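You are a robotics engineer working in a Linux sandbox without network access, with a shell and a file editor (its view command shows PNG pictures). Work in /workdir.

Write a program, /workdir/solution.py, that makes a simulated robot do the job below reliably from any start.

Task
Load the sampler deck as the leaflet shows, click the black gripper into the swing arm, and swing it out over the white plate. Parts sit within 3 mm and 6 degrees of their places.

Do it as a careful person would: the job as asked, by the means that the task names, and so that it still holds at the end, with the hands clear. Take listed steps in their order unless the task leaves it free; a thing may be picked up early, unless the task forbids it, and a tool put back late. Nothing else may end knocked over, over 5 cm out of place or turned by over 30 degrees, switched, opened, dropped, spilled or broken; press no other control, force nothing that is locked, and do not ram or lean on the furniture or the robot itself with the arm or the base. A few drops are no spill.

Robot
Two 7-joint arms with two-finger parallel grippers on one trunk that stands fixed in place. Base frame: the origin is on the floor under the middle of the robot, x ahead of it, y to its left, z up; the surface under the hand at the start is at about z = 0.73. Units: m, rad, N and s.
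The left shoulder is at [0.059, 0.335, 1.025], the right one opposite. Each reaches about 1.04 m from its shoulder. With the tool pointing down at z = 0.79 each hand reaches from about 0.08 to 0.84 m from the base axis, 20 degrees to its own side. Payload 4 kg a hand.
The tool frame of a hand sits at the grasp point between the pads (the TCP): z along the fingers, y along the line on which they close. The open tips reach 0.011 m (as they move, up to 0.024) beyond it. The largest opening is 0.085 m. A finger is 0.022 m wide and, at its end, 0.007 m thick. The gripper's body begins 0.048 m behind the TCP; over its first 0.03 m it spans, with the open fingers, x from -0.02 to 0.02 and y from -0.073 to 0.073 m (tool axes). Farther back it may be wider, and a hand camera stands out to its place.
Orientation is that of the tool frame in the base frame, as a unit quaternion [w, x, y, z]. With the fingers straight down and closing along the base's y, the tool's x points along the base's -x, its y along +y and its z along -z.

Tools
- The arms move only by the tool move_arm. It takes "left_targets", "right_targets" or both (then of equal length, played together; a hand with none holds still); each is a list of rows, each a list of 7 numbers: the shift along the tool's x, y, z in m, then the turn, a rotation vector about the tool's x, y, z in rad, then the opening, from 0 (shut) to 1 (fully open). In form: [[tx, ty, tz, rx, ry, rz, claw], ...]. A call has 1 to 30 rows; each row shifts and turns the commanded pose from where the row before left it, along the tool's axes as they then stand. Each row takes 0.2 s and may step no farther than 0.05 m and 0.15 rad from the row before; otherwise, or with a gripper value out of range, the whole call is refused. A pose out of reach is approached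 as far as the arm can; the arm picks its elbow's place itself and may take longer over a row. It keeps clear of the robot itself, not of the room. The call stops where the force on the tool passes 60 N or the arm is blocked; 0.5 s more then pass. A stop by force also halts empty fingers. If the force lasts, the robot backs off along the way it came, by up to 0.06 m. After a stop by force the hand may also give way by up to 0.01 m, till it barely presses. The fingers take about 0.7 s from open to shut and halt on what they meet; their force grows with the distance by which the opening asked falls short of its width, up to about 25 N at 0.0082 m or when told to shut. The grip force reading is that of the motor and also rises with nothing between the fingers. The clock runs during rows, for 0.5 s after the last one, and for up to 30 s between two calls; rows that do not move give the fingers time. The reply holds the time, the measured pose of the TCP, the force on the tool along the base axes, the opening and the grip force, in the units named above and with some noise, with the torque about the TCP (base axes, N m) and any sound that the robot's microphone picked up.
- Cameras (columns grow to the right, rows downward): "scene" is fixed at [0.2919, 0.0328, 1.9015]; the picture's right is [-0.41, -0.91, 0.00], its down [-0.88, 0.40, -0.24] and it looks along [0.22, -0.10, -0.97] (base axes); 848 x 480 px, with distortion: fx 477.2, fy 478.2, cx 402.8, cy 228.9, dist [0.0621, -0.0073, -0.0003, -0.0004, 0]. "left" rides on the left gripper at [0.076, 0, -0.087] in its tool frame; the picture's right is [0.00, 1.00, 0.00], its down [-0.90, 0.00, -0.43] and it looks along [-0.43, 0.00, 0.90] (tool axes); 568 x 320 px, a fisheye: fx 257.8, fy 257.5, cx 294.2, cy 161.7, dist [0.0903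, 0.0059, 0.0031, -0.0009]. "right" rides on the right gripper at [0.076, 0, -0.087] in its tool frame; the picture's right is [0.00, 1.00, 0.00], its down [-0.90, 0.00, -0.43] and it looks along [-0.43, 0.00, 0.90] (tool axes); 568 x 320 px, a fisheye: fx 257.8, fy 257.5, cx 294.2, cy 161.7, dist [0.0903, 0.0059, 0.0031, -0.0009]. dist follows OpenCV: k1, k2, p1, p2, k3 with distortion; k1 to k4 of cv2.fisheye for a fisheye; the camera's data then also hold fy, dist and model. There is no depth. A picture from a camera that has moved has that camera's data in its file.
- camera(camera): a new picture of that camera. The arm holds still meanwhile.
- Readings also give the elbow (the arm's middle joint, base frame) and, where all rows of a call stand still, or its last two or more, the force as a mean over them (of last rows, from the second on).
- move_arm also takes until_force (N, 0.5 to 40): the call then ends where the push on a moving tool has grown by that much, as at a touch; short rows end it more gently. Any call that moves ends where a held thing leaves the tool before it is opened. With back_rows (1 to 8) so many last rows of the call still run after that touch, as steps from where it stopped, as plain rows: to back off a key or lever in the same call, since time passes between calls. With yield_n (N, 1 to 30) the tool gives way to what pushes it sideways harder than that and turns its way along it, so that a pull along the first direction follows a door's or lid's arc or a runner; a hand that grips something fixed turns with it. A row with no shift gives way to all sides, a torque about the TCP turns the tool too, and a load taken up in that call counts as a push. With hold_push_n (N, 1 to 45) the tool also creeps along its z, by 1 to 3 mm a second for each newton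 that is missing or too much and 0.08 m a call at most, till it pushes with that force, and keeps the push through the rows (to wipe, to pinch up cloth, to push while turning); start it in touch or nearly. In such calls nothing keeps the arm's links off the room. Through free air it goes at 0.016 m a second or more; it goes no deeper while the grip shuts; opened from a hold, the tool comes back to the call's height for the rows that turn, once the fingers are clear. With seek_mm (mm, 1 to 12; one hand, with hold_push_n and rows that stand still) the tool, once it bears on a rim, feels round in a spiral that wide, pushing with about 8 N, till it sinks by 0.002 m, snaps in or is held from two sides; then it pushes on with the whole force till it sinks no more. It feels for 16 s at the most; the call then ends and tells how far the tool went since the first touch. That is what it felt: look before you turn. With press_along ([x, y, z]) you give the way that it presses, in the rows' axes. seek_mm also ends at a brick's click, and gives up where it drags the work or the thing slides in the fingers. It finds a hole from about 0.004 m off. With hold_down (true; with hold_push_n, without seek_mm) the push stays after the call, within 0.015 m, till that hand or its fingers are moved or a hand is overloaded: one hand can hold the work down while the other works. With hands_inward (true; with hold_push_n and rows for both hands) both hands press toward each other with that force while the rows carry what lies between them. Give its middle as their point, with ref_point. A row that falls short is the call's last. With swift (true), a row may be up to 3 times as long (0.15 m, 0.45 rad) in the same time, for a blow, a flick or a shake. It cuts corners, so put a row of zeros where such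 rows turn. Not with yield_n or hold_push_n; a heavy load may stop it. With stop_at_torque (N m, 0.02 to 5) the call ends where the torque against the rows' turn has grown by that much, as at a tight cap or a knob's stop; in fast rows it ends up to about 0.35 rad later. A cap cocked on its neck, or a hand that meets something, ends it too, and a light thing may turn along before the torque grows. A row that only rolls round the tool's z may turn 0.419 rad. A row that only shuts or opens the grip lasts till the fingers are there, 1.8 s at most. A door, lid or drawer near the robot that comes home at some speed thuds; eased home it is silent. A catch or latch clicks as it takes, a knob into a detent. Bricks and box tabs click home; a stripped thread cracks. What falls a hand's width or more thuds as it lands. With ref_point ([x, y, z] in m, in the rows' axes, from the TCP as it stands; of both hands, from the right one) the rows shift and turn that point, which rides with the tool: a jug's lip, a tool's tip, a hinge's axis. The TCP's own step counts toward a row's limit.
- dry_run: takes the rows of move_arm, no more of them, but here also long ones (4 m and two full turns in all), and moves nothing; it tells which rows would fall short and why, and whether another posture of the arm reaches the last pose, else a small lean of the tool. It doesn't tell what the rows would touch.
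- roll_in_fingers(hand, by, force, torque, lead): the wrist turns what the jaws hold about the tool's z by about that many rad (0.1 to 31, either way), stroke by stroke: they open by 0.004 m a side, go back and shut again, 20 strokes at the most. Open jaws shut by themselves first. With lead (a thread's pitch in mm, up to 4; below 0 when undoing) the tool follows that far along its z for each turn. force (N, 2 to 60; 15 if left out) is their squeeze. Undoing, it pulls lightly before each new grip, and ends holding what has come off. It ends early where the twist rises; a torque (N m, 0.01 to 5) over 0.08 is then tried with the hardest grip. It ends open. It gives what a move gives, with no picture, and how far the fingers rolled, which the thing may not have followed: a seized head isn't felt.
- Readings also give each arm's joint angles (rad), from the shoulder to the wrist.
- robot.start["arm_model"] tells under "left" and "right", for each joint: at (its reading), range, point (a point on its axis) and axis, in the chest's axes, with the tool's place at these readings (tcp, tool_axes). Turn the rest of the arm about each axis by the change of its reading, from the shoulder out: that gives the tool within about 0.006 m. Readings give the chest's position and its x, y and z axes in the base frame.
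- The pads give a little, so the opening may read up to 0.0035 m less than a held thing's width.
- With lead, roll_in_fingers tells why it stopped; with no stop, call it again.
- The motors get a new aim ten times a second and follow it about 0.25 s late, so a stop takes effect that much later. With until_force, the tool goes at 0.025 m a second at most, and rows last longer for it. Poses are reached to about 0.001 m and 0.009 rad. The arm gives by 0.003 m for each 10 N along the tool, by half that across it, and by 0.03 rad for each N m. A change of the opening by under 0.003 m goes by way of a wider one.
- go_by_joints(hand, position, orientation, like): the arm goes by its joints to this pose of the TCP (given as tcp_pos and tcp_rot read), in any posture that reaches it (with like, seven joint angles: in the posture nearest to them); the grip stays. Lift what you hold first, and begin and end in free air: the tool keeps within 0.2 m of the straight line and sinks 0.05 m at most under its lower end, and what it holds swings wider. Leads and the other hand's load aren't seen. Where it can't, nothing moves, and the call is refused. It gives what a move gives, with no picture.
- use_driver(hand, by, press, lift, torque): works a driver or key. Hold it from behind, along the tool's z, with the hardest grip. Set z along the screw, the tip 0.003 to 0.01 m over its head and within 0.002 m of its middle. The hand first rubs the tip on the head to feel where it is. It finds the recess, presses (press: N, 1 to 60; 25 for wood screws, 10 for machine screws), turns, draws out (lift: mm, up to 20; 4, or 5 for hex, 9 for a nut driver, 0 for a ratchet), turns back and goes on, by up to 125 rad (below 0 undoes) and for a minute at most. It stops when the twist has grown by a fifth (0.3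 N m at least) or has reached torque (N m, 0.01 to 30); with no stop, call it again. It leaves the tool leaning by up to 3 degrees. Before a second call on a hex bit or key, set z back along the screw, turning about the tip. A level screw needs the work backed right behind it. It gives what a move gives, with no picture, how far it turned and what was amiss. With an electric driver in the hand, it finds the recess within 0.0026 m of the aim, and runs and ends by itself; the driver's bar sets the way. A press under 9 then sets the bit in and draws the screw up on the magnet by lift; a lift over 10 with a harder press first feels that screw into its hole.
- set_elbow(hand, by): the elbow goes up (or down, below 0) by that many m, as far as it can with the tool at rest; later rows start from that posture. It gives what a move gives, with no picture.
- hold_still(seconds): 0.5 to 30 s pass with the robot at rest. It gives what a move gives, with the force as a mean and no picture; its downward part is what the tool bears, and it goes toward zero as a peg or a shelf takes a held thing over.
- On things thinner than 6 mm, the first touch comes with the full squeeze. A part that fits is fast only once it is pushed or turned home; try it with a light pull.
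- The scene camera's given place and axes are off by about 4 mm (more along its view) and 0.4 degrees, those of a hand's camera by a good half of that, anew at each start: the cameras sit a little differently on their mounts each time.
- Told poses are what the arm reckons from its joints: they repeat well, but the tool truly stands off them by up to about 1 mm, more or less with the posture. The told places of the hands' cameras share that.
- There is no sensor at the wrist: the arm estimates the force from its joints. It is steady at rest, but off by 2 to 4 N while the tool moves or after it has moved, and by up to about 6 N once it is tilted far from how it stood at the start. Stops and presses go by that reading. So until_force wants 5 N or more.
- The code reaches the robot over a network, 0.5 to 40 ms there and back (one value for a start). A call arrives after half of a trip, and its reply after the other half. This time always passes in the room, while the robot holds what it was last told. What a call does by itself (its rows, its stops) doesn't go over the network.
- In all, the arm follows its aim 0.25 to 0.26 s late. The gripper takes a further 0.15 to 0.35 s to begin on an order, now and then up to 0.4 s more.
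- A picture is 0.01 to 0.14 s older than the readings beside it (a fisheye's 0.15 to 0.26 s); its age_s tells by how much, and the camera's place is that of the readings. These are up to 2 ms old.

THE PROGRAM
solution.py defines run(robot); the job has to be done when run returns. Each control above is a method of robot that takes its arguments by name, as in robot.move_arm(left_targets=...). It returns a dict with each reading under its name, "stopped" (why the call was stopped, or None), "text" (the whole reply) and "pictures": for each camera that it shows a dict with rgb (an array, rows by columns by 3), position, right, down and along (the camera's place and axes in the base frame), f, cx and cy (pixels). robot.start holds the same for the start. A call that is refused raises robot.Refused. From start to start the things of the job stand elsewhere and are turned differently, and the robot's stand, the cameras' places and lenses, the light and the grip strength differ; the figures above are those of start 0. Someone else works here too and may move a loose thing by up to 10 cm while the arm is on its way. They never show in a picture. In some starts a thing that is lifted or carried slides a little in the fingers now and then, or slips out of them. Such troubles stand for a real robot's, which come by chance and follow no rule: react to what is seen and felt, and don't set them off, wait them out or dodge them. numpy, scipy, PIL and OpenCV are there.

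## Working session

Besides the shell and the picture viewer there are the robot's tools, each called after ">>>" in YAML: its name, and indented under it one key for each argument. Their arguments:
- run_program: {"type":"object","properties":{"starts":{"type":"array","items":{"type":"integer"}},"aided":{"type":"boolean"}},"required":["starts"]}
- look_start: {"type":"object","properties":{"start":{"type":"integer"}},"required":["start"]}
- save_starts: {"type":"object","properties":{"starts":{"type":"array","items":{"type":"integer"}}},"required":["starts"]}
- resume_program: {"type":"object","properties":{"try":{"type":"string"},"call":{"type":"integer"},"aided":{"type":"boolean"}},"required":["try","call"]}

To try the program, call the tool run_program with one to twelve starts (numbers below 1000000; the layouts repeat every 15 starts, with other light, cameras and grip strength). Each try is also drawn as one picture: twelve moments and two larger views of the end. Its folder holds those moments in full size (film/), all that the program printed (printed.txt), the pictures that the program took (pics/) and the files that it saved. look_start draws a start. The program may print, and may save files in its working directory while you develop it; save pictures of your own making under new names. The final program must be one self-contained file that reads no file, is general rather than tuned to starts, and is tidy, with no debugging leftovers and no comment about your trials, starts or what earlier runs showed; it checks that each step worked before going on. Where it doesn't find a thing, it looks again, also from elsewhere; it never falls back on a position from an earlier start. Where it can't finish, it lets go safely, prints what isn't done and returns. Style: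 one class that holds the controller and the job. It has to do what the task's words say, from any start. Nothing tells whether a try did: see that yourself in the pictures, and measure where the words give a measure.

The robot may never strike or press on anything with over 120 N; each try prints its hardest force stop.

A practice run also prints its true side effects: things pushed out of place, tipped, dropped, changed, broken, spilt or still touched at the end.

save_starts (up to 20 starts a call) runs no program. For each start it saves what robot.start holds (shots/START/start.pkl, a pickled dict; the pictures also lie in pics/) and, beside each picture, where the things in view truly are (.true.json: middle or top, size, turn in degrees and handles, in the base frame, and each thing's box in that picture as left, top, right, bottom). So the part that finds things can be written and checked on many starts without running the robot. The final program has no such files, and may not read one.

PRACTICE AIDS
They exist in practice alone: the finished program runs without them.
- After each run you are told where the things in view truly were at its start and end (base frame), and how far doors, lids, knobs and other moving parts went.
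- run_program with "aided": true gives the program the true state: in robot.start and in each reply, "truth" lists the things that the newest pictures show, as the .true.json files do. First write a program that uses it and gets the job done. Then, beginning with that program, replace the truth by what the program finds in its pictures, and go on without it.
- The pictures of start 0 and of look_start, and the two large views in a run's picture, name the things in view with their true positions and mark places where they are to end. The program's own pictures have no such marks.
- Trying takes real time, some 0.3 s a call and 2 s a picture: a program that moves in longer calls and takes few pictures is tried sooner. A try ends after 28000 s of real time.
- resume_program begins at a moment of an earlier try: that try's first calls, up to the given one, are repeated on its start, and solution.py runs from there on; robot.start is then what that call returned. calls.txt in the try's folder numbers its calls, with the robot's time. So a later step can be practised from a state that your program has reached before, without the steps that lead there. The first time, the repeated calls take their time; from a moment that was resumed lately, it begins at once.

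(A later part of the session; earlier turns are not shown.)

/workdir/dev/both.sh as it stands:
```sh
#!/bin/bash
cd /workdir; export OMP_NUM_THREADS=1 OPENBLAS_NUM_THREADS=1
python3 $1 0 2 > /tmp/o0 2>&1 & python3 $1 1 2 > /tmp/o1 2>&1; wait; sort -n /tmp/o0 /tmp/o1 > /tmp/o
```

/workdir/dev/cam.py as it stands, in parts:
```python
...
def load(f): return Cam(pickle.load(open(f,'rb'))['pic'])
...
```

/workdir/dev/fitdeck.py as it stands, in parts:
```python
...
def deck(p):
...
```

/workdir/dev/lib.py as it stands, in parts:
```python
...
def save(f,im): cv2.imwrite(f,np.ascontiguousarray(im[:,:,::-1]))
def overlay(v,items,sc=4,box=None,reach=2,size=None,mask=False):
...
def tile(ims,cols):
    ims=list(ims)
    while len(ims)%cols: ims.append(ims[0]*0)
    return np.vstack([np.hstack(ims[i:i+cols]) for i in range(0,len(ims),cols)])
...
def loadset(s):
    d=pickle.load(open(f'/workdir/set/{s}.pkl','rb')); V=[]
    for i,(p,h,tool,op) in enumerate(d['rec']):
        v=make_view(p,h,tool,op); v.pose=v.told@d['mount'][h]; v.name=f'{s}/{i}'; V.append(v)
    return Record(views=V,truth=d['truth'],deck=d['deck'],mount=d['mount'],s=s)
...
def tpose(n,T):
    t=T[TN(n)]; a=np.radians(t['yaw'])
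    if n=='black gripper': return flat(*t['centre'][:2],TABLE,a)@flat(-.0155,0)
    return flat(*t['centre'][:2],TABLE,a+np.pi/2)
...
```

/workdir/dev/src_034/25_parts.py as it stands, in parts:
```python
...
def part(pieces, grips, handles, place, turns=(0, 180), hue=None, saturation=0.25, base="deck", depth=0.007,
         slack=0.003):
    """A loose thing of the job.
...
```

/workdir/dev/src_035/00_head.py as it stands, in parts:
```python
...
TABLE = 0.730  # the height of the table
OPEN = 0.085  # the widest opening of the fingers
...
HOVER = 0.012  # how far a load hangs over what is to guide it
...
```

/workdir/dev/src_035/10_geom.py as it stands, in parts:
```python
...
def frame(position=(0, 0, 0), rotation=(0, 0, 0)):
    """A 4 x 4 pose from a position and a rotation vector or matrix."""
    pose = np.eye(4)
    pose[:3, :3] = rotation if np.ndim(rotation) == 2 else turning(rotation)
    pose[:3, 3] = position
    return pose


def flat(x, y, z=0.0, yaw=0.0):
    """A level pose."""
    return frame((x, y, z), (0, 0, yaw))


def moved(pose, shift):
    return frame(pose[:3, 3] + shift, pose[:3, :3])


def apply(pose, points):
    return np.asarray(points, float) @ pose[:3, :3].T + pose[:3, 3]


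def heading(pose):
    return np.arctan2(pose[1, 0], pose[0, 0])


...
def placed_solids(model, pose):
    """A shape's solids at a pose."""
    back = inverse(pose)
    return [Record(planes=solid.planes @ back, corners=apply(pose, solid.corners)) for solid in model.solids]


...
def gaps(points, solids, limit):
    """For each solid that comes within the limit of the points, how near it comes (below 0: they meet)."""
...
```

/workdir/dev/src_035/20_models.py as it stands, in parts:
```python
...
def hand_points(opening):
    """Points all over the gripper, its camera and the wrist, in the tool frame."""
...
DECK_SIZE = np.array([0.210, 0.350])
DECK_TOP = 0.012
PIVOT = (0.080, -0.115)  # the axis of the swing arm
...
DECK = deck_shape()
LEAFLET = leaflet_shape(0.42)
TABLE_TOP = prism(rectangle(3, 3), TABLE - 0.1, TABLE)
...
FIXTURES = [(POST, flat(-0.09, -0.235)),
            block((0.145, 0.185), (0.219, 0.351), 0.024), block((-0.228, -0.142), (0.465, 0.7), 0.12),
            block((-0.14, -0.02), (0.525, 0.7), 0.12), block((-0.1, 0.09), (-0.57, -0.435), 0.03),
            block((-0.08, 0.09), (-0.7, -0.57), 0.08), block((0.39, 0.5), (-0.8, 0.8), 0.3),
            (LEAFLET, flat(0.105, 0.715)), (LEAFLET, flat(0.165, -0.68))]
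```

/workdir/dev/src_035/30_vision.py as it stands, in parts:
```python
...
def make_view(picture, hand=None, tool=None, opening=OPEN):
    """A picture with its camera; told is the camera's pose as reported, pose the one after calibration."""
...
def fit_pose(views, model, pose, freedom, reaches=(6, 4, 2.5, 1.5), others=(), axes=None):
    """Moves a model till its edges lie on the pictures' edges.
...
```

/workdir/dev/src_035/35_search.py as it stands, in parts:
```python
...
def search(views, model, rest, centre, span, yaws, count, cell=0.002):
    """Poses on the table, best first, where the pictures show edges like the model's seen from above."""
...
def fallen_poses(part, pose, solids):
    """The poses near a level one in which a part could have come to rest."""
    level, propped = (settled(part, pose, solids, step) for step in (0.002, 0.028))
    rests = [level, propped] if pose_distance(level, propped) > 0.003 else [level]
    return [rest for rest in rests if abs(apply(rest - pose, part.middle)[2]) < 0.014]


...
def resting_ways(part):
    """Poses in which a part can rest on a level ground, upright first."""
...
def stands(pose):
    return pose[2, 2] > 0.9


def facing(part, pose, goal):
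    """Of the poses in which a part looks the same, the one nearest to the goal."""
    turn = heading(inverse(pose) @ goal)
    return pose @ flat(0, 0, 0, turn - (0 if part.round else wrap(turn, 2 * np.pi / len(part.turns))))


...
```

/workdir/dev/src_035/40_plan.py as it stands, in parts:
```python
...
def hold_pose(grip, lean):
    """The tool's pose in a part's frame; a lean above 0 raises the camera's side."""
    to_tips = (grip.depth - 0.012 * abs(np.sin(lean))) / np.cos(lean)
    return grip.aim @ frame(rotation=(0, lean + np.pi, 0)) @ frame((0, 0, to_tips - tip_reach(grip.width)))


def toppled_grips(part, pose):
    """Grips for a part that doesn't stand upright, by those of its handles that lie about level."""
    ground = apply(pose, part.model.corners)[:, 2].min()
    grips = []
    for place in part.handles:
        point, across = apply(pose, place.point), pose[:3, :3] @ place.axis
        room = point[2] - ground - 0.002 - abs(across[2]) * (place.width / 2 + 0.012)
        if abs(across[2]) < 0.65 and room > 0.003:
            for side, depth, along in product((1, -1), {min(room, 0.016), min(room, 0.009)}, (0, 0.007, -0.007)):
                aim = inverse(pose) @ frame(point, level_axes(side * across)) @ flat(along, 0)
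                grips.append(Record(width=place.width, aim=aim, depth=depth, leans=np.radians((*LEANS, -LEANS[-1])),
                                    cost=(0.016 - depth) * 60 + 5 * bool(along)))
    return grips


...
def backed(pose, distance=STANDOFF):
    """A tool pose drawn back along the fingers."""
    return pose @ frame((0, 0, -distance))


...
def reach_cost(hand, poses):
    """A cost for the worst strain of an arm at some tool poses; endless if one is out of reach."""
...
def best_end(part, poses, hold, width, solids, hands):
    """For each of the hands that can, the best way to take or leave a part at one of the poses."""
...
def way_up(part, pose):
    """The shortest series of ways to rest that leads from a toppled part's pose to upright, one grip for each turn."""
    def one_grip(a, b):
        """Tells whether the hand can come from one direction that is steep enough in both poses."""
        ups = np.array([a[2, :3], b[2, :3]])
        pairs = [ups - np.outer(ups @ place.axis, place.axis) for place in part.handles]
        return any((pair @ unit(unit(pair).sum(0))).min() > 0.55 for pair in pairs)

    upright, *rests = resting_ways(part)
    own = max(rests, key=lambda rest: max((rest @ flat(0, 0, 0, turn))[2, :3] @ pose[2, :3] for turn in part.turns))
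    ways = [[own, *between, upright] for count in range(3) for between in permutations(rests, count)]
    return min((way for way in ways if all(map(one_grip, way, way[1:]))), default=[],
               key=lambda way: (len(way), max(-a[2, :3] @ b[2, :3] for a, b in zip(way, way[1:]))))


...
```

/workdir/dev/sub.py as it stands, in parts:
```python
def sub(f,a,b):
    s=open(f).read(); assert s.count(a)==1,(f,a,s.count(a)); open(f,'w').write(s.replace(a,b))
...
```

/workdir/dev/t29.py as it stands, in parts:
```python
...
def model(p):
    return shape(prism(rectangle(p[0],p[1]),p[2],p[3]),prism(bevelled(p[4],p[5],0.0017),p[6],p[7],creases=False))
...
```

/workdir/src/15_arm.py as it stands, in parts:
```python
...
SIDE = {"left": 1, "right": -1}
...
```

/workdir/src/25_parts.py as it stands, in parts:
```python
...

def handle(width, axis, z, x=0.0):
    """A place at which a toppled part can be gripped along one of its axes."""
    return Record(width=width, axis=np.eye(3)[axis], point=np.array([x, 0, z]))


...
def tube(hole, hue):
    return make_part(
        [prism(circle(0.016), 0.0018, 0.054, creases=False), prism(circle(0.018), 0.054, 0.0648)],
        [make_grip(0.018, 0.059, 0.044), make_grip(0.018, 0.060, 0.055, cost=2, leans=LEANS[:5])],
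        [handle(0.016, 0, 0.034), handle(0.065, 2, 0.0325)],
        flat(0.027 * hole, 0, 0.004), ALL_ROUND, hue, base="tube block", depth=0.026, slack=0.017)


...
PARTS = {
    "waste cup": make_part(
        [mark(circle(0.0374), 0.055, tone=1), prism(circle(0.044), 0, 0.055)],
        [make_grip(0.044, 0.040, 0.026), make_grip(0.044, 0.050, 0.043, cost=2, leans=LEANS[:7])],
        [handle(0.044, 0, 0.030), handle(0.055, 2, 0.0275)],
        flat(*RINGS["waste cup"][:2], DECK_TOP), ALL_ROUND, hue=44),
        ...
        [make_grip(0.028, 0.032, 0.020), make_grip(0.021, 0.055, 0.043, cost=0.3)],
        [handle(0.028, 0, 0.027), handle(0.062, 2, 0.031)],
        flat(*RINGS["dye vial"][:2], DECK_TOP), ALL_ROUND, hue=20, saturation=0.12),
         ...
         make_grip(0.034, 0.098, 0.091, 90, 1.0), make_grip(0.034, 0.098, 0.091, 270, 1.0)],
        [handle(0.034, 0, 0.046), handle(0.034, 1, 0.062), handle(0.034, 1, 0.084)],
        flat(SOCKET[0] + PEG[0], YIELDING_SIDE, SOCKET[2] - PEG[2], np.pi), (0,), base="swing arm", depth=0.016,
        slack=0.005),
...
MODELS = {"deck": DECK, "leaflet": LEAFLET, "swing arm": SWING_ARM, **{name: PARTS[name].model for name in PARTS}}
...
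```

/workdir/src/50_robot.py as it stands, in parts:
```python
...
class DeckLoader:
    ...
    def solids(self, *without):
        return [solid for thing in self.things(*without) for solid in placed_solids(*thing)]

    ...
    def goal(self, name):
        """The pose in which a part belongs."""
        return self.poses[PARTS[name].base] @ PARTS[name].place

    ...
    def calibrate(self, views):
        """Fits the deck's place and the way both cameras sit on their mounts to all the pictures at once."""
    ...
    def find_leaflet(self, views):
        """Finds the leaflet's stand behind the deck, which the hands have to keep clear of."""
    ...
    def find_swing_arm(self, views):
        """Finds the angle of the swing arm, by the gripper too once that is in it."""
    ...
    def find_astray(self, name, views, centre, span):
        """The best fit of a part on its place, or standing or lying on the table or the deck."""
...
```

```bash
cd /workdir && cat > dev/rebuild.py <<'EOF'
# rebuilds the program's knowledge from the pictures of a plain run
exec(open('/workdir/dev/lib.py').read())
from PIL import Image
CAM=frame([.0758,0,-.0865],[-0.3485,-0.3485,1.5428])
def runpics(run,a,b,opening=OPEN):
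    V=[]
    for f in sorted(glob.glob(f'/workdir/runs/{run}/pics/*.png')):
        n,h=os.path.basename(f)[:-4].split('_')
        if a<=int(n)<=b and h in SIDE:
            p=json.load(open(f[:-4]+'.json')); p['rgb']=np.array(Image.open(f).convert('RGB'))
            tool=make_view(p).told@inverse(CAM); v=make_view(p,h,tool,opening); v.name=n+h[0]; v.white=np.ones(3); V.append(v)
    return V
def rebuilt(run):
    L=object.__new__(DeckLoader); L.poses={}; L.seated=[]; L.strays=[]; L.doubts={n:0 for n in PARTS}; L.failures=[]; L.log=lambda *a:None
    L.mount={h:np.eye(4) for h in SIDE}; L.white={h:np.ones(3) for h in SIDE}
    V=runpics(run,0,0); yaws=np.radians(np.arange(-21,22,1.5))
    L.poses['deck']=max((fit_pose(V,DECK,g.pose,(0.01,0.01,0,0,0,0.03)) for g in search(V,DECK,np.eye(4),(0.6,0),(0.35,0.55),yaws,3,0.003)),key=lambda f:f.agreement).pose
    V=runpics(run,1,40)[:16]; L.calibrate(V); L.find_leaflet(V); L.find_swing_arm(V); L.first=V
    return L
def calibrated(L,V):
    for v in V: v.pose=v.told@L.mount[v.hand]; v.white=L.white[v.hand]
    return V
EOF
cat > /tmp/a.py <<'EOF'
exec(open('/workdir/dev/rebuild.py').read())
L=rebuilt('039_start122'); name='black gripper'
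for n in PARTS:
    if n!=name: L.poses[n]=L.goal(n); L.seated.append(n)
V=calibrated(L,runpics('039_start122',253,257))
f=L.find_astray(name,V,(0.66,-0.28),(0.17,0.17)); print(f.merit,f.pose, apply(f.pose,PARTS[name].middle))
save('/workdir/v/a.png',tile([overlay(v,[(PARTS[name].model,f.pose),(LEAFLET,L.poses['leaflet'])],2) for v in V],2))
L.poses[name]=f.pose; pickle.dump(L.poses,open('/workdir/dev/case122.pkl','wb'))
print(L.poses['deck'],L.poses['leaflet'])
EOF
python /tmp/a.py
```

```text
0.5898913916572209 [[-0.4113  0.2526  0.8758  0.648 ]
 [ 0.9115  0.114   0.3952 -0.3109]
 [ 0.      0.9608 -0.2771  0.7744]
 [ 0.      0.      0.      1.    ]] [ 0.7066 -0.2816  0.7555]
[[ 1.     -0.0021  0.      0.5755]
 [ 0.0021  1.      0.     -0.0593]
 [ 0.      0.      1.      0.73  ]
 [ 0.      0.      0.      1.    ]] [[ 1.     -0.0025  0.      0.7483]
 [ 0.0025  1.      0.     -0.065 ]
 [ 0.      0.      1.      0.73  ]
 [ 0.      0.      0.      1.    ]]
```

View /workdir/v/a.png

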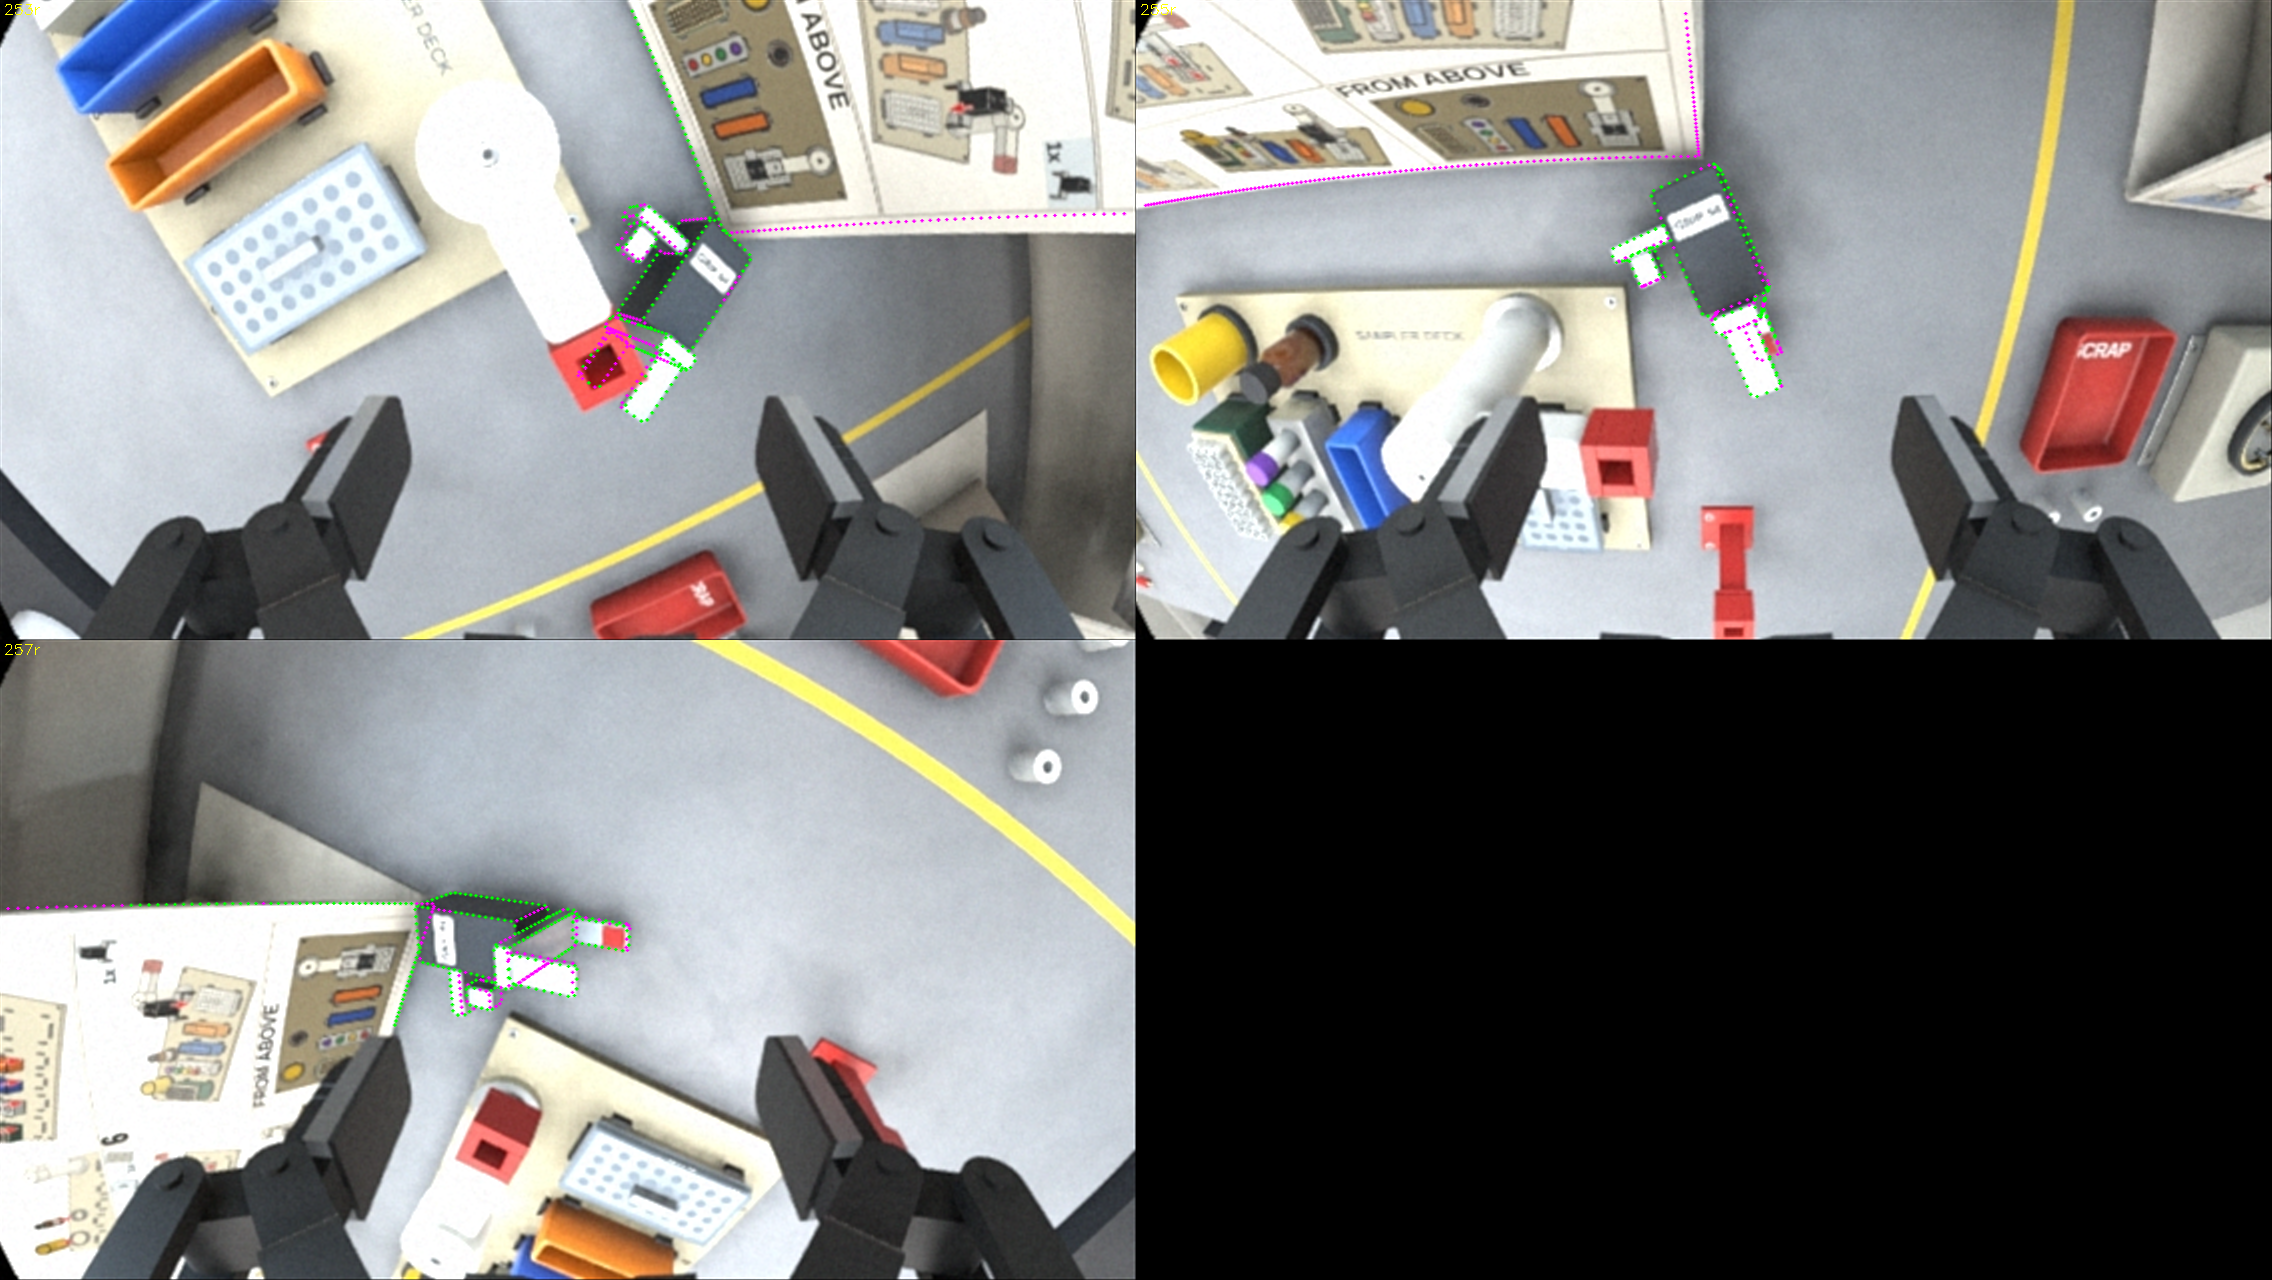

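```bash
cd /workdir && cat > /tmp/b.py <<'EOF'
exec(open('/workdir/dev/lib.py').read())
L=object.__new__(DeckLoader); L.poses=pickle.load(open('/workdir/dev/case122.pkl','rb')); name='black gripper'; P=PARTS[name]; start=L.poses[name]
named=[(f'fix{i}',m,L.poses['deck']@p) for i,(m,p) in enumerate(FIXTURES)]+[(n,MODELS[n],p) for n,p in L.poses.items()]
print([np.round(w[2,:3],2) for w in way_up(P,start)]); print([np.round(w[2,:3],2) for w in resting_ways(P)])
for g in toppled_grips(P,start):
  if g.cost>1: continue
  for lean in g.leans:
    tool=start@hold_pose(g,lean); raised=moved(tool,(0,0,P.depth+HOVER)); sweep=[tool,backed(tool,.035),backed(tool),raised]
    pts=np.concatenate([apply(p,hand_points(round(g.width+0.006,3))) for p in sweep])
    bad={n:round(1000*gaps(pts,placed_solids(m,p),.02).min()) for n,m,p in named}; bad['table']=round(1000*(pts[:,2].min()-TABLE)); bad={k:v for k,v in bad.items() if v<3}
    print(round(g.depth,3),round(np.degrees(heading(start@g.aim))),round(np.degrees(lean)),[round(reach_cost(h,sweep),2) for h in SIDE],bad)
EOF
python /tmp/b.py | head -60
```

```text
[array([-0.  ,  0.96, -0.28]), array([0., 0., 1.])]
[array([0., 0., 1.]), array([1., 0., 0.]), array([ 0.,  0., -1.]), array([-0.47,  0.  , -0.88]), array([-0.  ,  0.96, -0.28]), array([-0.88,  0.  ,  0.47]), array([-0.  , -0.96, -0.28])]
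0.016 24 0 [inf, inf] {'swing arm': -8}
0.016 24 10 [inf, inf] {'swing arm': -5}
0.016 24 -10 [inf, np.float64(0.96)] {'swing arm': -9, 'black gripper': 2}
0.016 24 20 [inf, inf] {'swing arm': -1}
0.016 24 -20 [inf, np.float64(0.47)] {'swing arm': -8, 'black gripper': 2}
0.016 24 30 [inf, inf] {}
0.016 24 -30 [inf, inf] {'swing arm': -6}
0.016 24 38 [inf, inf] {'leaflet': -2}
0.016 24 -38 [inf, inf] {'swing arm': -1}
0.016 24 46 [inf, inf] {'fix6': -19, 'leaflet': -29, 'black gripper': 2}
0.016 24 -46 [inf, inf] {'swing arm': 2}
0.016 24 54 [inf, inf] {'fix6': -53, 'leaflet': -51, 'black gripper': 1}
0.016 24 -54 [inf, inf] {}
0.009 24 0 [inf, inf] {'swing arm': -9}
0.009 24 10 [inf, inf] {'swing arm': -7}
0.009 24 -10 [inf, np.float64(0.96)] {'swing arm': -8}
0.009 24 20 [inf, inf] {'swing arm': 1}
0.009 24 -20 [inf, np.float64(0.48)] {'swing arm': -7}
0.009 24 30 [inf, inf] {}
0.009 24 -30 [inf, inf] {'swing arm': -7}
0.009 24 38 [inf, inf] {'leaflet': -3}
0.009 24 -38 [inf, inf] {'swing arm': -2}
0.009 24 46 [inf, inf] {'fix6': -22, 'leaflet': -31, 'black gripper': 2}
0.009 24 -46 [inf, inf] {'swing arm': 0}
0.009 24 54 [inf, inf] {'fix6': -55, 'leaflet': -50, 'black gripper': 2}
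0.009 24 -54 [inf, inf] {}
0.016 -156 0 [inf, 0.0] {'swing arm': -8}
0.016 -156 10 [inf, 0.0] {'swing arm': -9, 'black gripper': 2}
0.016 -156 -10 [inf, np.float64(0.56)] {'swing arm': -5}
0.016 -156 20 [inf, 0.0] {'swing arm': -8, 'black gripper': 2}
0.016 -156 -20 [inf, inf] {'leaflet': -6, 'swing arm': -1}
0.016 -156 30 [inf, inf] {'swing arm': -6}
0.016 -156 -30 [inf, inf] {'leaflet': -23}
0.016 -156 38 [inf, inf] {'swing arm': -1}
0.016 -156 -38 [inf, inf] {'leaflet': -42}
0.016 -156 46 [inf, inf] {'swing arm': 2}
0.016 -156 -46 [inf, inf] {'fix6': -19, 'leaflet': -58, 'black gripper': 2}
0.016 -156 54 [inf, inf] {}
0.016 -156 -54 [inf, inf] {'fix6': -53, 'leaflet': -64, 'black gripper': 1}
0.009 -156 0 [inf, 0.0] {'swing arm': -9}
0.009 -156 10 [inf, 0.0] {'swing arm': -8}
0.009 -156 -10 [inf, np.float64(0.62)] {'swing arm': -7}
0.009 -156 20 [inf, 0.0] {'swing arm': -7}
0.009 -156 -20 [inf, inf] {'leaflet': -4, 'swing arm': -1}
0.009 -156 30 [inf, inf] {'swing arm': -7}
0.009 -156 -30 [inf, inf] {'leaflet': -23}
0.009 -156 38 [inf, inf] {'swing arm': 1}
0.009 -156 -38 [inf, inf] {'leaflet': -42}
0.009 -156 46 [inf, inf] {}
0.009 -156 -46 [inf, inf] {'fix6': -22, 'leaflet': -59, 'black gripper': 2}
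0.009 -156 54 [inf, inf] {}
0.009 -156 -54 [inf, inf] {'fix6': -55, 'leaflet': -65, 'black gripper': 2}
```

```bash
cd /workdir && cat > dev/mkdrops.py <<'EOF'
exec(open('/workdir/dev/lib.py').read())
rng=np.random.default_rng(1); cases=[]
for s in range(15):
    d=loadset(s); L=object.__new__(DeckLoader); L.seated=[]; L.poses={'deck':d.deck}; L.find_leaflet(d.views[:16])
    L.poses['swing arm']=d.deck@flat(*PIVOT,0,-np.pi/2)
    for n in PARTS: L.poses[n]=tpose(n,d.truth)
    for n,P in PARTS.items():
        a,b=L.poses[n][:2,3],L.goal(n)[:2,3]; solids=L.solids(n); rests=[r for r in resting_ways(P) if stands(r) or way_up(P,r)]; k=0
        want=12 if n=='black gripper' else 2 if 'tube' in n and n!='tube block' else 4
        for _ in range(400):
            xy=a+(b-a)*rng.uniform(0,1)+rng.normal(size=2)*0.035
            rest=rests[rng.integers(len(rests))]
            if n in('assay plate','plate cover') or (n=='tube block' and rng.random()<.6): rest=rests[0]
            if 'tube' in n and n!='tube block': rest=rests[1]
            loc=np.abs(apply(inverse(d.deck),(*xy,0))[:2]); on=(loc<DECK_SIZE/2).all()
            pose=flat(*xy,TABLE+DECK_TOP*on,rng.uniform(0,6.28))@rest
            try: ps=fallen_poses(P,pose,solids)
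            except Exception: continue
            ps=[p for p in ps if gaps(apply(p,np.r_[P.core,P.points]),solids+[TABLE_TOP],.001).min()>-0.003]
            if not ps: continue
            cases.append((s,n,dict(L.poses,**{n:ps[0]}))); k+=1
            if k>=want: break
        L.poses[n]=L.goal(n)
pickle.dump(cases,open('/workdir/dev/drops.pkl','wb')); print(len(cases))
EOF
cat > dev/t40.py <<'EOF'
exec(open('/workdir/dev/lib.py').read())
C=pickle.load(open('/workdir/dev/drops.pkl','rb')); only=os.environ.get('ONLY','')
def grippable(P,start,solids):
    for g in (P.grips if stands(start) else toppled_grips(P,start)):
        for lean in g.leans:
            if best_end(P,[start],hold_pose(g,lean),g.width,solids,SIDE): return True
    return False
for i in range(int(sys.argv[1]),len(C),int(sys.argv[2])):
    s,n,poses=C[i]
    if only not in n: continue
    L=object.__new__(DeckLoader); L.poses=poses; P=PARTS[n]; ok=grippable(P,poses[n],L.solids(n)+[TABLE_TOP]); why='ok'
    if not ok:
        stay=[PARTS[n].base]+[PARTS[o].base for o in list(PARTS)[:list(PARTS).index(n)]]
        why='ROOM' if grippable(P,poses[n],L.solids(n,*[o for o in PARTS if o not in stay])+[TABLE_TOP]) else 'NO'
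    print(i,s,n.replace(' ','_'),why,np.round(apply(inverse(poses['deck'])@poses[n],P.middle),3).tolist(),np.round(poses[n][2,:3],2).tolist(),flush=True)
EOF
time python dev/mkdrops.py && time dev/both.sh dev/t40.py; awk '{c[$3" "$4]++} END{for(k in c) print k,c[k]}' /tmp/o | sort
```

```text
780
assay_plate NO 1
assay_plate ok 59
black_gripper NO 10
black_gripper ok 170
blue_trough ROOM 1
blue_trough ok 59
dye_vial NO 3
dye_vial ok 57
green_tube ROOM 5
green_tube ok 25
orange_trough NO 1
orange_trough ok 59
plate_cover NO 5
plate_cover ok 55
purple_tube NO 2
purple_tube ROOM 5
purple_tube ok 23
red_tube NO 3
red_tube ROOM 1
red_tube ok 26
tip_rack ok 60
tube_block ok 60
waste_cup NO 4
waste_cup ok 56
yellow_tube NO 1
yellow_tube ROOM 1
yellow_tube ok 28
real	0m25.174s
user	0m24.615s
sys	0m0.292s

real	1m55.274s
user	2m56.620s
sys	0m0.138s
```

```bash
cd /workdir && cp /tmp/o dev/t40_base.txt; grep " NO " /tmp/o
```

```text
2 0 waste_cup NO [0.123, -0.083, 0.028] [-0.13, 0.97, 0.22]
45 0 black_gripper NO [0.097, -0.25, 0.029] [-0.0, 0.92, -0.4]
91 1 plate_cover NO [-0.073, -0.166, 0.019] [0.0, 0.48, 0.88]
93 1 black_gripper NO [-0.078, -0.184, 0.032] [0.0, -0.99, -0.1]
147 2 black_gripper NO [-0.063, -0.161, 0.04] [0.28, 0.92, -0.28]
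154 2 black_gripper NO [0.04, -0.168, 0.032] [-0.09, 0.9, -0.43]
159 3 waste_cup NO [0.111, -0.08, 0.036] [-0.36, 0.15, 0.92]
208 4 waste_cup NO [0.125, -0.135, 0.028] [0.0, 0.0, 1.0]
215 4 dye_vial NO [0.081, -0.174, 0.026] [-0.13, 0.99, -0.0]
233 4 purple_tube NO [0.115, 0.063, 0.016] [0.13, 0.96, 0.25]
290 5 red_tube NO [0.106, 0.158, 0.019] [-0.13, 0.94, -0.31]
294 5 assay_plate NO [0.327, -0.307, 0.008] [0.0, 0.0, 1.0]
312 6 waste_cup NO [0.134, -0.108, 0.028] [-0.04, 0.01, -1.0]
395 7 red_tube NO [0.113, 0.134, 0.016] [-0.13, 0.96, 0.24]
410 7 black_gripper NO [0.106, -0.228, 0.019] [1.0, -0.0, -0.0]
422 8 dye_vial NO [0.134, -0.107, 0.018] [-0.13, 0.98, 0.15]
462 8 black_gripper NO [0.041, -0.17, 0.039] [0.0, 0.74, -0.67]
499 9 red_tube NO [0.118, 0.027, 0.016] [-0.13, 0.96, 0.25]
505 9 plate_cover NO [0.008, -0.164, 0.022] [-0.03, -0.48, 0.88]
511 9 black_gripper NO [0.032, -0.107, 0.048] [-0.0, 1.0, -0.0]
549 10 yellow_tube NO [0.217, 0.245, 0.009] [-0.13, 0.99, 0.02]
556 10 plate_cover NO [0.1, -0.229, 0.01] [0.1, 0.01, 0.99]
557 10 plate_cover NO [0.148, -0.223, 0.018] [-0.0, 0.44, 0.9]
630 12 dye_vial NO [0.118, -0.107, 0.018] [-0.28, 0.95, 0.15]
661 12 plate_cover NO [0.003, -0.165, 0.022] [-0.01, -0.48, 0.88]
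694 13 orange_trough NO [0.126, 0.26, 0.014] [-0.0, -1.0, -0.0]
700 13 purple_tube NO [0.287, 0.222, 0.009] [-0.13, 0.99, 0.02]
716 13 black_gripper NO [0.048, -0.188, 0.075] [-0.0, 0.19, 0.98]
727 13 black_gripper NO [0.057, -0.204, 0.038] [-0.47, -0.0, -0.88]
771 14 black_gripper NO [0.077, -0.201, 0.038] [-0.47, 0.0, -0.88]
```

```bash
cd /workdir && cp solution.py dev/final_039.py && rm -rf dev/src_039 && cp -r src dev/src_039 && python - <<'EOF'
exec(open('dev/sub.py').read())
p='src/25_parts.py'; q='src/40_plan.py'
sub(p,'''def handle(width, axis, z, x=0.0):
    """A place at which a toppled part can be gripped along one of its axes."""
    return Record(width=width, axis=np.eye(3)[axis], point=np.array([x, 0, z]))
''','''def handle(width, axis, z, x=0.0, y=0.0, cost=0.0):
    """A place at which a toppled part can be gripped along one of its axes."""
    return Record(width=width, axis=np.eye(3)[axis], point=np.array([x, y, z]), cost=cost)
''')
sub(p,'''[handle(0.016, 0, 0.034), handle(0.065, 2, 0.0325)]''','''[handle(0.016, 0, 0.034), handle(0.065, 2, 0.0325), handle(0.016, 0, 0.011, cost=4),
         handle(0.018, 0, 0.058, cost=4)]''')
sub(p,'''[handle(0.028, 0, 0.027), handle(0.062, 2, 0.031)]''','''[handle(0.028, 0, 0.027), handle(0.062, 2, 0.031), handle(0.028, 0, 0.010, cost=4),
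         handle(0.021, 0, 0.058, cost=4)]''')
sub(p,'''[handle(0.044, 0, 0.030), handle(0.055, 2, 0.0275)]''','''[handle(0.044, 0, 0.030), handle(0.055, 2, 0.0275), *(handle(0.044, 0, z, cost=4) for z in (0.01, 0.047))]''')
sub(p,'''        [handle(0.034, 0, 0.046), handle(0.034, 1, 0.062), handle(0.034, 1, 0.084)],
''','''        [handle(0.034, 0, 0.046), handle(0.034, 1, 0.062), handle(0.034, 1, 0.084), handle(0.034, 0, 0.103, cost=4),
         handle(0.022, 1, 0.084, 0.037, cost=4), handle(0.069, 1, 0.026, cost=4), handle(0.073, 2, 0.0685, cost=4),
         *(handle(0.014, 0, 0.012, 0, y, cost=4) for y in (-0.032, 0.032))],
''')
sub(q,"cost=(0.016 - depth) * 60 + 5 * bool(along)))","cost=place.cost + (0.016 - depth) * 60 + 5 * bool(along)))")
sub(q,'''    """Grips for a part that doesn't stand upright, by those of its handles that lie about level."""
    ground = apply(pose, part.model.corners)[:, 2].min()
    grips = []
''','''    """Grips for a part that doesn't stand: by its handles that lie about level and, if it only leans, as usual."""
    ground = apply(pose, part.model.corners)[:, 2].min()
    grips = list(part.grips) if leans(pose) else []
''')
sub(q,'''    upright, *rests = resting_ways(part)
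''','''    upright, *rests = resting_ways(part)
    if leans(pose):
        return [upright, upright]
''')
sub('src/35_search.py','''def facing(part''','''def leans(pose):
    return 0.65 < pose[2, 2] <= 0.9


def facing(part''')
EOF
cat > dev/t41.py <<'EOF'
exec(open('/workdir/dev/lib.py').read())
C=pickle.load(open('/workdir/dev/drops.pkl','rb')); C.append((122,'black gripper',pickle.load(open('/workdir/dev/case122.pkl','rb'))))
bad=[int(l.split()[0]) for l in open('/workdir/dev/t40_base.txt') if ' ok ' not in l]+[780]
def grippable(P,start,solids):
    r=set()
    for g in (P.grips if stands(start) else toppled_grips(P,start)):
        if g.width in r: continue
        for lean in g.leans:
            if best_end(P,[start],hold_pose(g,lean),g.width,solids,SIDE): r.add(g.width); break
    return r
for i in bad[int(sys.argv[1])::int(sys.argv[2])]:
    s,n,poses=C[i]
    L=object.__new__(DeckLoader); L.poses=poses; P=PARTS[n]; ok=grippable(P,poses[n],L.solids(n)+[TABLE_TOP]); why='ok'
    if not ok:
        stay=[PARTS[n].base]+[PARTS[o].base for o in list(PARTS)[:list(PARTS).index(n)]]
        why='ROOM' if grippable(P,poses[n],L.solids(n,*[o for o in PARTS if o not in stay])+[TABLE_TOP]) else 'NO'
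    print(i,s,n.replace(' ','_'),why,ok or '',np.round(apply(inverse(poses['deck'])@poses[n],P.middle),3).tolist(),np.round(poses[n][2,:3],2).tolist(),flush=True)
EOF
time dev/both.sh dev/t41.py; cat /tmp/o
```

```text
2 0 waste_cup NO  [0.123, -0.083, 0.028] [-0.13, 0.97, 0.22]
24 0 purple_tube ROOM  [0.036, 0.083, 0.021] [-0.13, 0.99, 0.02]
45 0 black_gripper ok {0.034, 0.073, 0.014} [0.097, -0.25, 0.029] [-0.0, 0.92, -0.4]
91 1 plate_cover ok {0.032} [-0.073, -0.166, 0.019] [0.0, 0.48, 0.88]
93 1 black_gripper ok {0.073, 0.014} [-0.078, -0.184, 0.032] [0.0, -0.99, -0.1]
130 2 green_tube ROOM  [0.099, 0.32, 0.009] [0.13, 0.99, 0.02]
147 2 black_gripper ok {0.073, 0.014} [-0.063, -0.161, 0.04] [0.28, 0.92, -0.28]
154 2 black_gripper ok {0.034, 0.073} [0.04, -0.168, 0.032] [-0.09, 0.9, -0.43]
159 3 waste_cup NO  [0.111, -0.08, 0.036] [-0.36, 0.15, 0.92]
208 4 waste_cup NO  [0.125, -0.135, 0.028] [0.0, 0.0, 1.0]
215 4 dye_vial NO  [0.081, -0.174, 0.026] [-0.13, 0.99, -0.0]
233 4 purple_tube ROOM  [0.115, 0.063, 0.016] [0.13, 0.96, 0.25]
287 5 green_tube ROOM  [0.033, 0.042, 0.024] [0.13, 0.99, -0.09]
290 5 red_tube ok {0.018} [0.106, 0.158, 0.019] [-0.13, 0.94, -0.31]
294 5 assay_plate NO  [0.327, -0.307, 0.008] [0.0, 0.0, 1.0]
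312 6 waste_cup ok {0.044} [0.134, -0.108, 0.028] [-0.04, 0.01, -1.0]
376 7 blue_trough ROOM  [0.055, 0.198, 0.021] [0.0, 0.0, -1.0]
388 7 purple_tube ok {0.016} [0.036, 0.173, 0.02] [-0.13, 0.99, 0.05]
395 7 red_tube NO  [0.113, 0.134, 0.016] [-0.13, 0.96, 0.24]
410 7 black_gripper ok {0.022, 0.073, 0.069} [0.106, -0.228, 0.019] [1.0, -0.0, -0.0]
422 8 dye_vial NO  [0.134, -0.107, 0.018] [-0.13, 0.98, 0.15]
443 8 green_tube ROOM  [0.046, 0.087, 0.021] [-0.13, 0.99, 0.02]
462 8 black_gripper ok {0.034, 0.014} [0.041, -0.17, 0.039] [0.0, 0.74, -0.67]
492 9 purple_tube ROOM  [0.032, 0.117, 0.021] [-0.13, 0.99, 0.02]
494 9 green_tube ok {0.018} [0.033, 0.156, 0.021] [0.13, 0.99, 0.02]
495 9 green_tube ok {0.018} [0.116, 0.139, 0.009] [0.13, 0.99, 0.02]
498 9 red_tube ROOM  [0.022, 0.106, 0.024] [0.13, 0.98, 0.13]
499 9 red_tube ok {0.016} [0.118, 0.027, 0.016] [-0.13, 0.96, 0.25]
505 9 plate_cover ok {0.008, 0.032} [0.008, -0.164, 0.022] [-0.03, -0.48, 0.88]
511 9 black_gripper ok {0.034, 0.073, 0.014} [0.032, -0.107, 0.048] [-0.0, 1.0, -0.0]
548 10 yellow_tube ROOM  [0.131, 0.164, 0.009] [-0.13, 0.99, 0.02]
549 10 yellow_tube NO  [0.217, 0.245, 0.009] [-0.13, 0.99, 0.02]
556 10 plate_cover NO  [0.1, -0.229, 0.01] [0.1, 0.01, 0.99]
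557 10 plate_cover ok {0.008, 0.032} [0.148, -0.223, 0.018] [-0.0, 0.44, 0.9]
596 11 purple_tube ROOM  [0.045, 0.096, 0.021] [0.13, 0.99, 0.02]
597 11 purple_tube ROOM  [0.036, 0.102, 0.021] [-0.13, 0.99, 0.02]
630 12 dye_vial NO  [0.118, -0.107, 0.018] [-0.28, 0.95, 0.15]
661 12 plate_cover ok {0.008, 0.032} [0.003, -0.165, 0.022] [-0.01, -0.48, 0.88]
694 13 orange_trough NO  [0.126, 0.26, 0.014] [-0.0, -1.0, -0.0]
700 13 purple_tube NO  [0.287, 0.222, 0.009] [-0.13, 0.99, 0.02]
716 13 black_gripper NO  [0.048, -0.188, 0.075] [-0.0, 0.19, 0.98]
727 13 black_gripper ok {0.069, 0.014} [0.057, -0.204, 0.038] [-0.47, -0.0, -0.88]
771 14 black_gripper ok {0.022, 0.014, 0.069} [0.077, -0.201, 0.038] [-0.47, 0.0, -0.88]
780 122 black_gripper ok {0.034, 0.014} [0.131, -0.223, 0.025] [0.0, 0.96, -0.28]
real	1m20.569s
user	2m21.904s
sys	0m0.124s
```

```bash
cd /workdir && awk '/===== plate cover/{f=1} /===== black/{f=0} f' runs/036_start103/log.txt | cut -c1-170
```

```text
[187 345s] ===== plate cover right w 0.008 turn 0 final lean 10 cost 4.0 [24.0, 24.0]
[191 356s] take  v61 [-0.4, 0.1, 0.0] [0.0, 0.0, -0.1] agr 0.59 m 0.57 n94 TRUE-est [0, 0, 0] tilt 0
[194 362s] grip F[1.7, 2.9, 0.2] op0.0081 g30.9
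[195 362s] held  v62 [-0.2, 0.6, -0.1] [-0.0, 0.2, 0.1] agr 0.71 m 0.50 n71 TRUE-est [1, 0, 0] tilt 0
[198 369s] held  v63 [-0.1, -0.3, 0.1] [0.1, -0.0, -0.0] agr 0.75 m 0.71 n71 TRUE-est [1, 0, -1] tilt 0
[198 369s] align [-1.1, -0.8, -0.6, 6.7, 3.4, 2.6] reg [0.1, 0.4, 1.4] [-0.2, 0.1, -0.0]
[201 373s] seat [1.0, 0.2, 4.5, -4.7, -1.4, -2.4] F[1.2, 1.2, 9.9] op0.0081 g30.7
[203 375s] held  v64 [-0.3, 0.0, -0.0] [0.0, -0.0, 0.0] agr 0.54 m 0.52 n73 TRUE-est [1, 0, -1] tilt 4
[203 375s] note above seat 0.004218370670923233
[206 377s] held  v65 [2.2, -0.1, -0.4] [0.0, -5.0, -0.0] agr 0.80 m 0.76 n69 TRUE-est [1, 0, 0] tilt 4
[206 377s] align [-1.8, -0.6, -3.0, -5.4, 88.7, 5.2] reg [0.1, 0.3, 1.2] [-0.2, 0.1, -0.0]
[208 379s] held  v66 [-0.1, 0.2, -0.1] [-0.0, -0.0, -0.0] agr 0.80 m 0.76 n69 TRUE-est [1, 0, -1] tilt 1
[208 379s] align [0.1, -0.3, 0.4, 6.0, -2.2, -1.4] reg [0.0, 0.5, 1.4] [-0.2, 0.1, -0.1]
[211 384s] seat [0.9, -0.6, 9.1, -6.0, 0.2, -2.6] F[-0.4, 1.5, 2.3] op0.0081 g30.6
[213 385s] held  v67 [0.0, -0.2, -0.1] [0.0, -0.0, -0.0] agr 0.77 m 0.71 n74 TRUE-est [1, 0, 0] tilt 0
[213 385s] note above seat 0.009030863664730049
[214 386s] note plate cover SETBACK it jams
[217 398s] held  v68 [-0.9, 0.3, 4.0] [-0.0, 0.0, -0.0] agr 0.65 m 0.62 n74 TRUE-est [1, -1, -1] tilt 1
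[217 398s] align [0.6, -0.7, 5.5, 2.6, -5.1, -5.2] reg [-1.0, -0.2, 0.0] [0.2, 0.1, -0.0]
[220 403s] seat [0.3, -0.2, -0.4, 1.9, 4.3, -1.6] F[-2.6, 0.8, 8.3] op0.0081 g30.9
[231 428s] astray plate cover m 0.59 [345.5, -0.7, 729.4] up 1.00 TRUE-est [1, 0, 1] tilt 0
[231 428s] ===== plate cover left w 0.032 turn 90 final lean 20 cost 4.1 [48.0, 48.0]
[234 439s] take  v72 [-0.4, 0.8, 0.0] [0.0, 0.0, -0.1] agr 0.69 m 0.67 n112 TRUE-est [1, -1, 1] tilt 0
[237 445s] grip F[1.7, -0.7, 2.6] op0.0321 g31.1
[238 445s] held  v73 [-1.0, 1.4, 0.5] [-0.0, -0.1, -0.1] agr 0.64 m 0.61 n96 TRUE-est [2, -2, 0] tilt 0
[241 453s] held  v74 [-0.1, -0.3, -0.5] [0.0, -0.0, 0.0] agr 0.78 m 0.74 n94 TRUE-est [2, -2, 0] tilt 1
[241 453s] align [-1.1, 1.5, 0.3, -4.2, 8.2, 0.7] reg [1.0, -0.8, 0.4] [0.0, 0.2, 0.0]
[243 456s] seat [1.0, -0.8, 4.9, -5.9, -5.7, -7.9] F[0.4, -0.5, 7.7] op0.0321 g30.9
[245 458s] held  v75 [0.1, 0.3, -0.5] [-0.1, -0.0, 0.1] agr 0.63 m 0.44 n93 TRUE-est [2, -3, 0] tilt 2
[245 458s] note above seat 0.006153339184082118
[248 460s] held  v76 [0.1, 0.1, -0.3] [-0.1, -0.0, 0.1] agr 0.66 m 0.62 n94 TRUE-est [1, -3, 0] tilt 2
[248 460s] align [-0.6, 0.0, -0.7, -3.2, -1.6, 3.5] reg [1.1, -0.7, 0.4] [-0.1, 0.2, 0.0]
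[251 465s] seat [-0.0, 0.2, 1.3, -5.5, -1.4, -5.0] F[-1.0, -2.1, 4.6] op0.0321 g31.0
[254 469s] inspect plate cov v77 [-1.5, 1.0, 0.1] [-0.4, 0.6, 0.1] agr 0.83 m 0.58 n112 TRUE-est [1, -1, 0] tilt 0
[261 484s] inspect waste cup v80 [0.1, 0.5, 0.2] [0.5, 0.2, -0.0] agr 0.79 m 0.79 n155 TRUE-est [1, -1, 0] tilt 0
[261 484s] inspect dye vial v80 [-0.1, -0.1, -0.0] [-0.5, 0.6, -0.0] agr 0.74 m 0.66 n138 TRUE-est [0, 0, 0] tilt 0
[261 484s] inspect tube bloc v80 [-0.7, -0.0, -0.8] [-1.3, 0.5, -0.2] agr 0.71 m 0.71 n306 TRUE-est [1, 0, 1] tilt 0
[261 484s] inspect blue trou v80 [0.2, 0.3, 0.0] [0.2, 0.1, -0.1] agr 0.71 m 0.70 n450 TRUE-est [0, -1, -1] tilt 0
[261 484s] inspect orange tr v80 [0.6, -0.1, 0.4] [-0.3, -0.4, 0.1] agr 0.69 m 0.68 n450 TRUE-est [0, -1, -1] tilt 0
[261 484s] inspect tip rack v80 [-0.0, 0.5, 0.2] [0.7, 0.9, 0.1] agr 0.58 m 0.58 n1190 TRUE-est [0, -1, 0] tilt 0
[261 484s] inspect purple tu v80 [0.4, 0.8, -0.8] [0.2, -0.3, 0.0] agr 0.71 m 0.61 n141 TRUE-est [0, 0, -1] tilt 0
[261 484s] inspect green tub v80 [1.0, -0.1, -0.4] [0.1, -0.2, 0.0] agr 0.75 m 0.75 n140 TRUE-est [1, -1, -1] tilt 0
[261 484s] inspect yellow tu v80 [1.0, -0.2, 0.2] [0.1, 0.3, -0.0] agr 0.62 m 0.45 n145 TRUE-est [0, 0, -2] tilt 0
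[261 484s] inspect red tube v80 [-0.5, -0.2, -0.3] [0.4, 0.1, 0.0] agr 0.76 m 0.76 n144 TRUE-est [1, -1, -1] tilt 0
[261 484s] inspect assay pla v80 [-0.5, -0.1, 0.3] [-0.7, 0.1, 0.0] agr 0.56 m 0.56 n1110 TRUE-est [1, 0, -1] tilt 0
[261 484s] inspect plate cov v80 [-0.8, 0.9, -0.6] [0.9, 1.2, -0.1] agr 0.74 m 0.53 n360 TRUE-est [1, 0, 1] tilt 0
```

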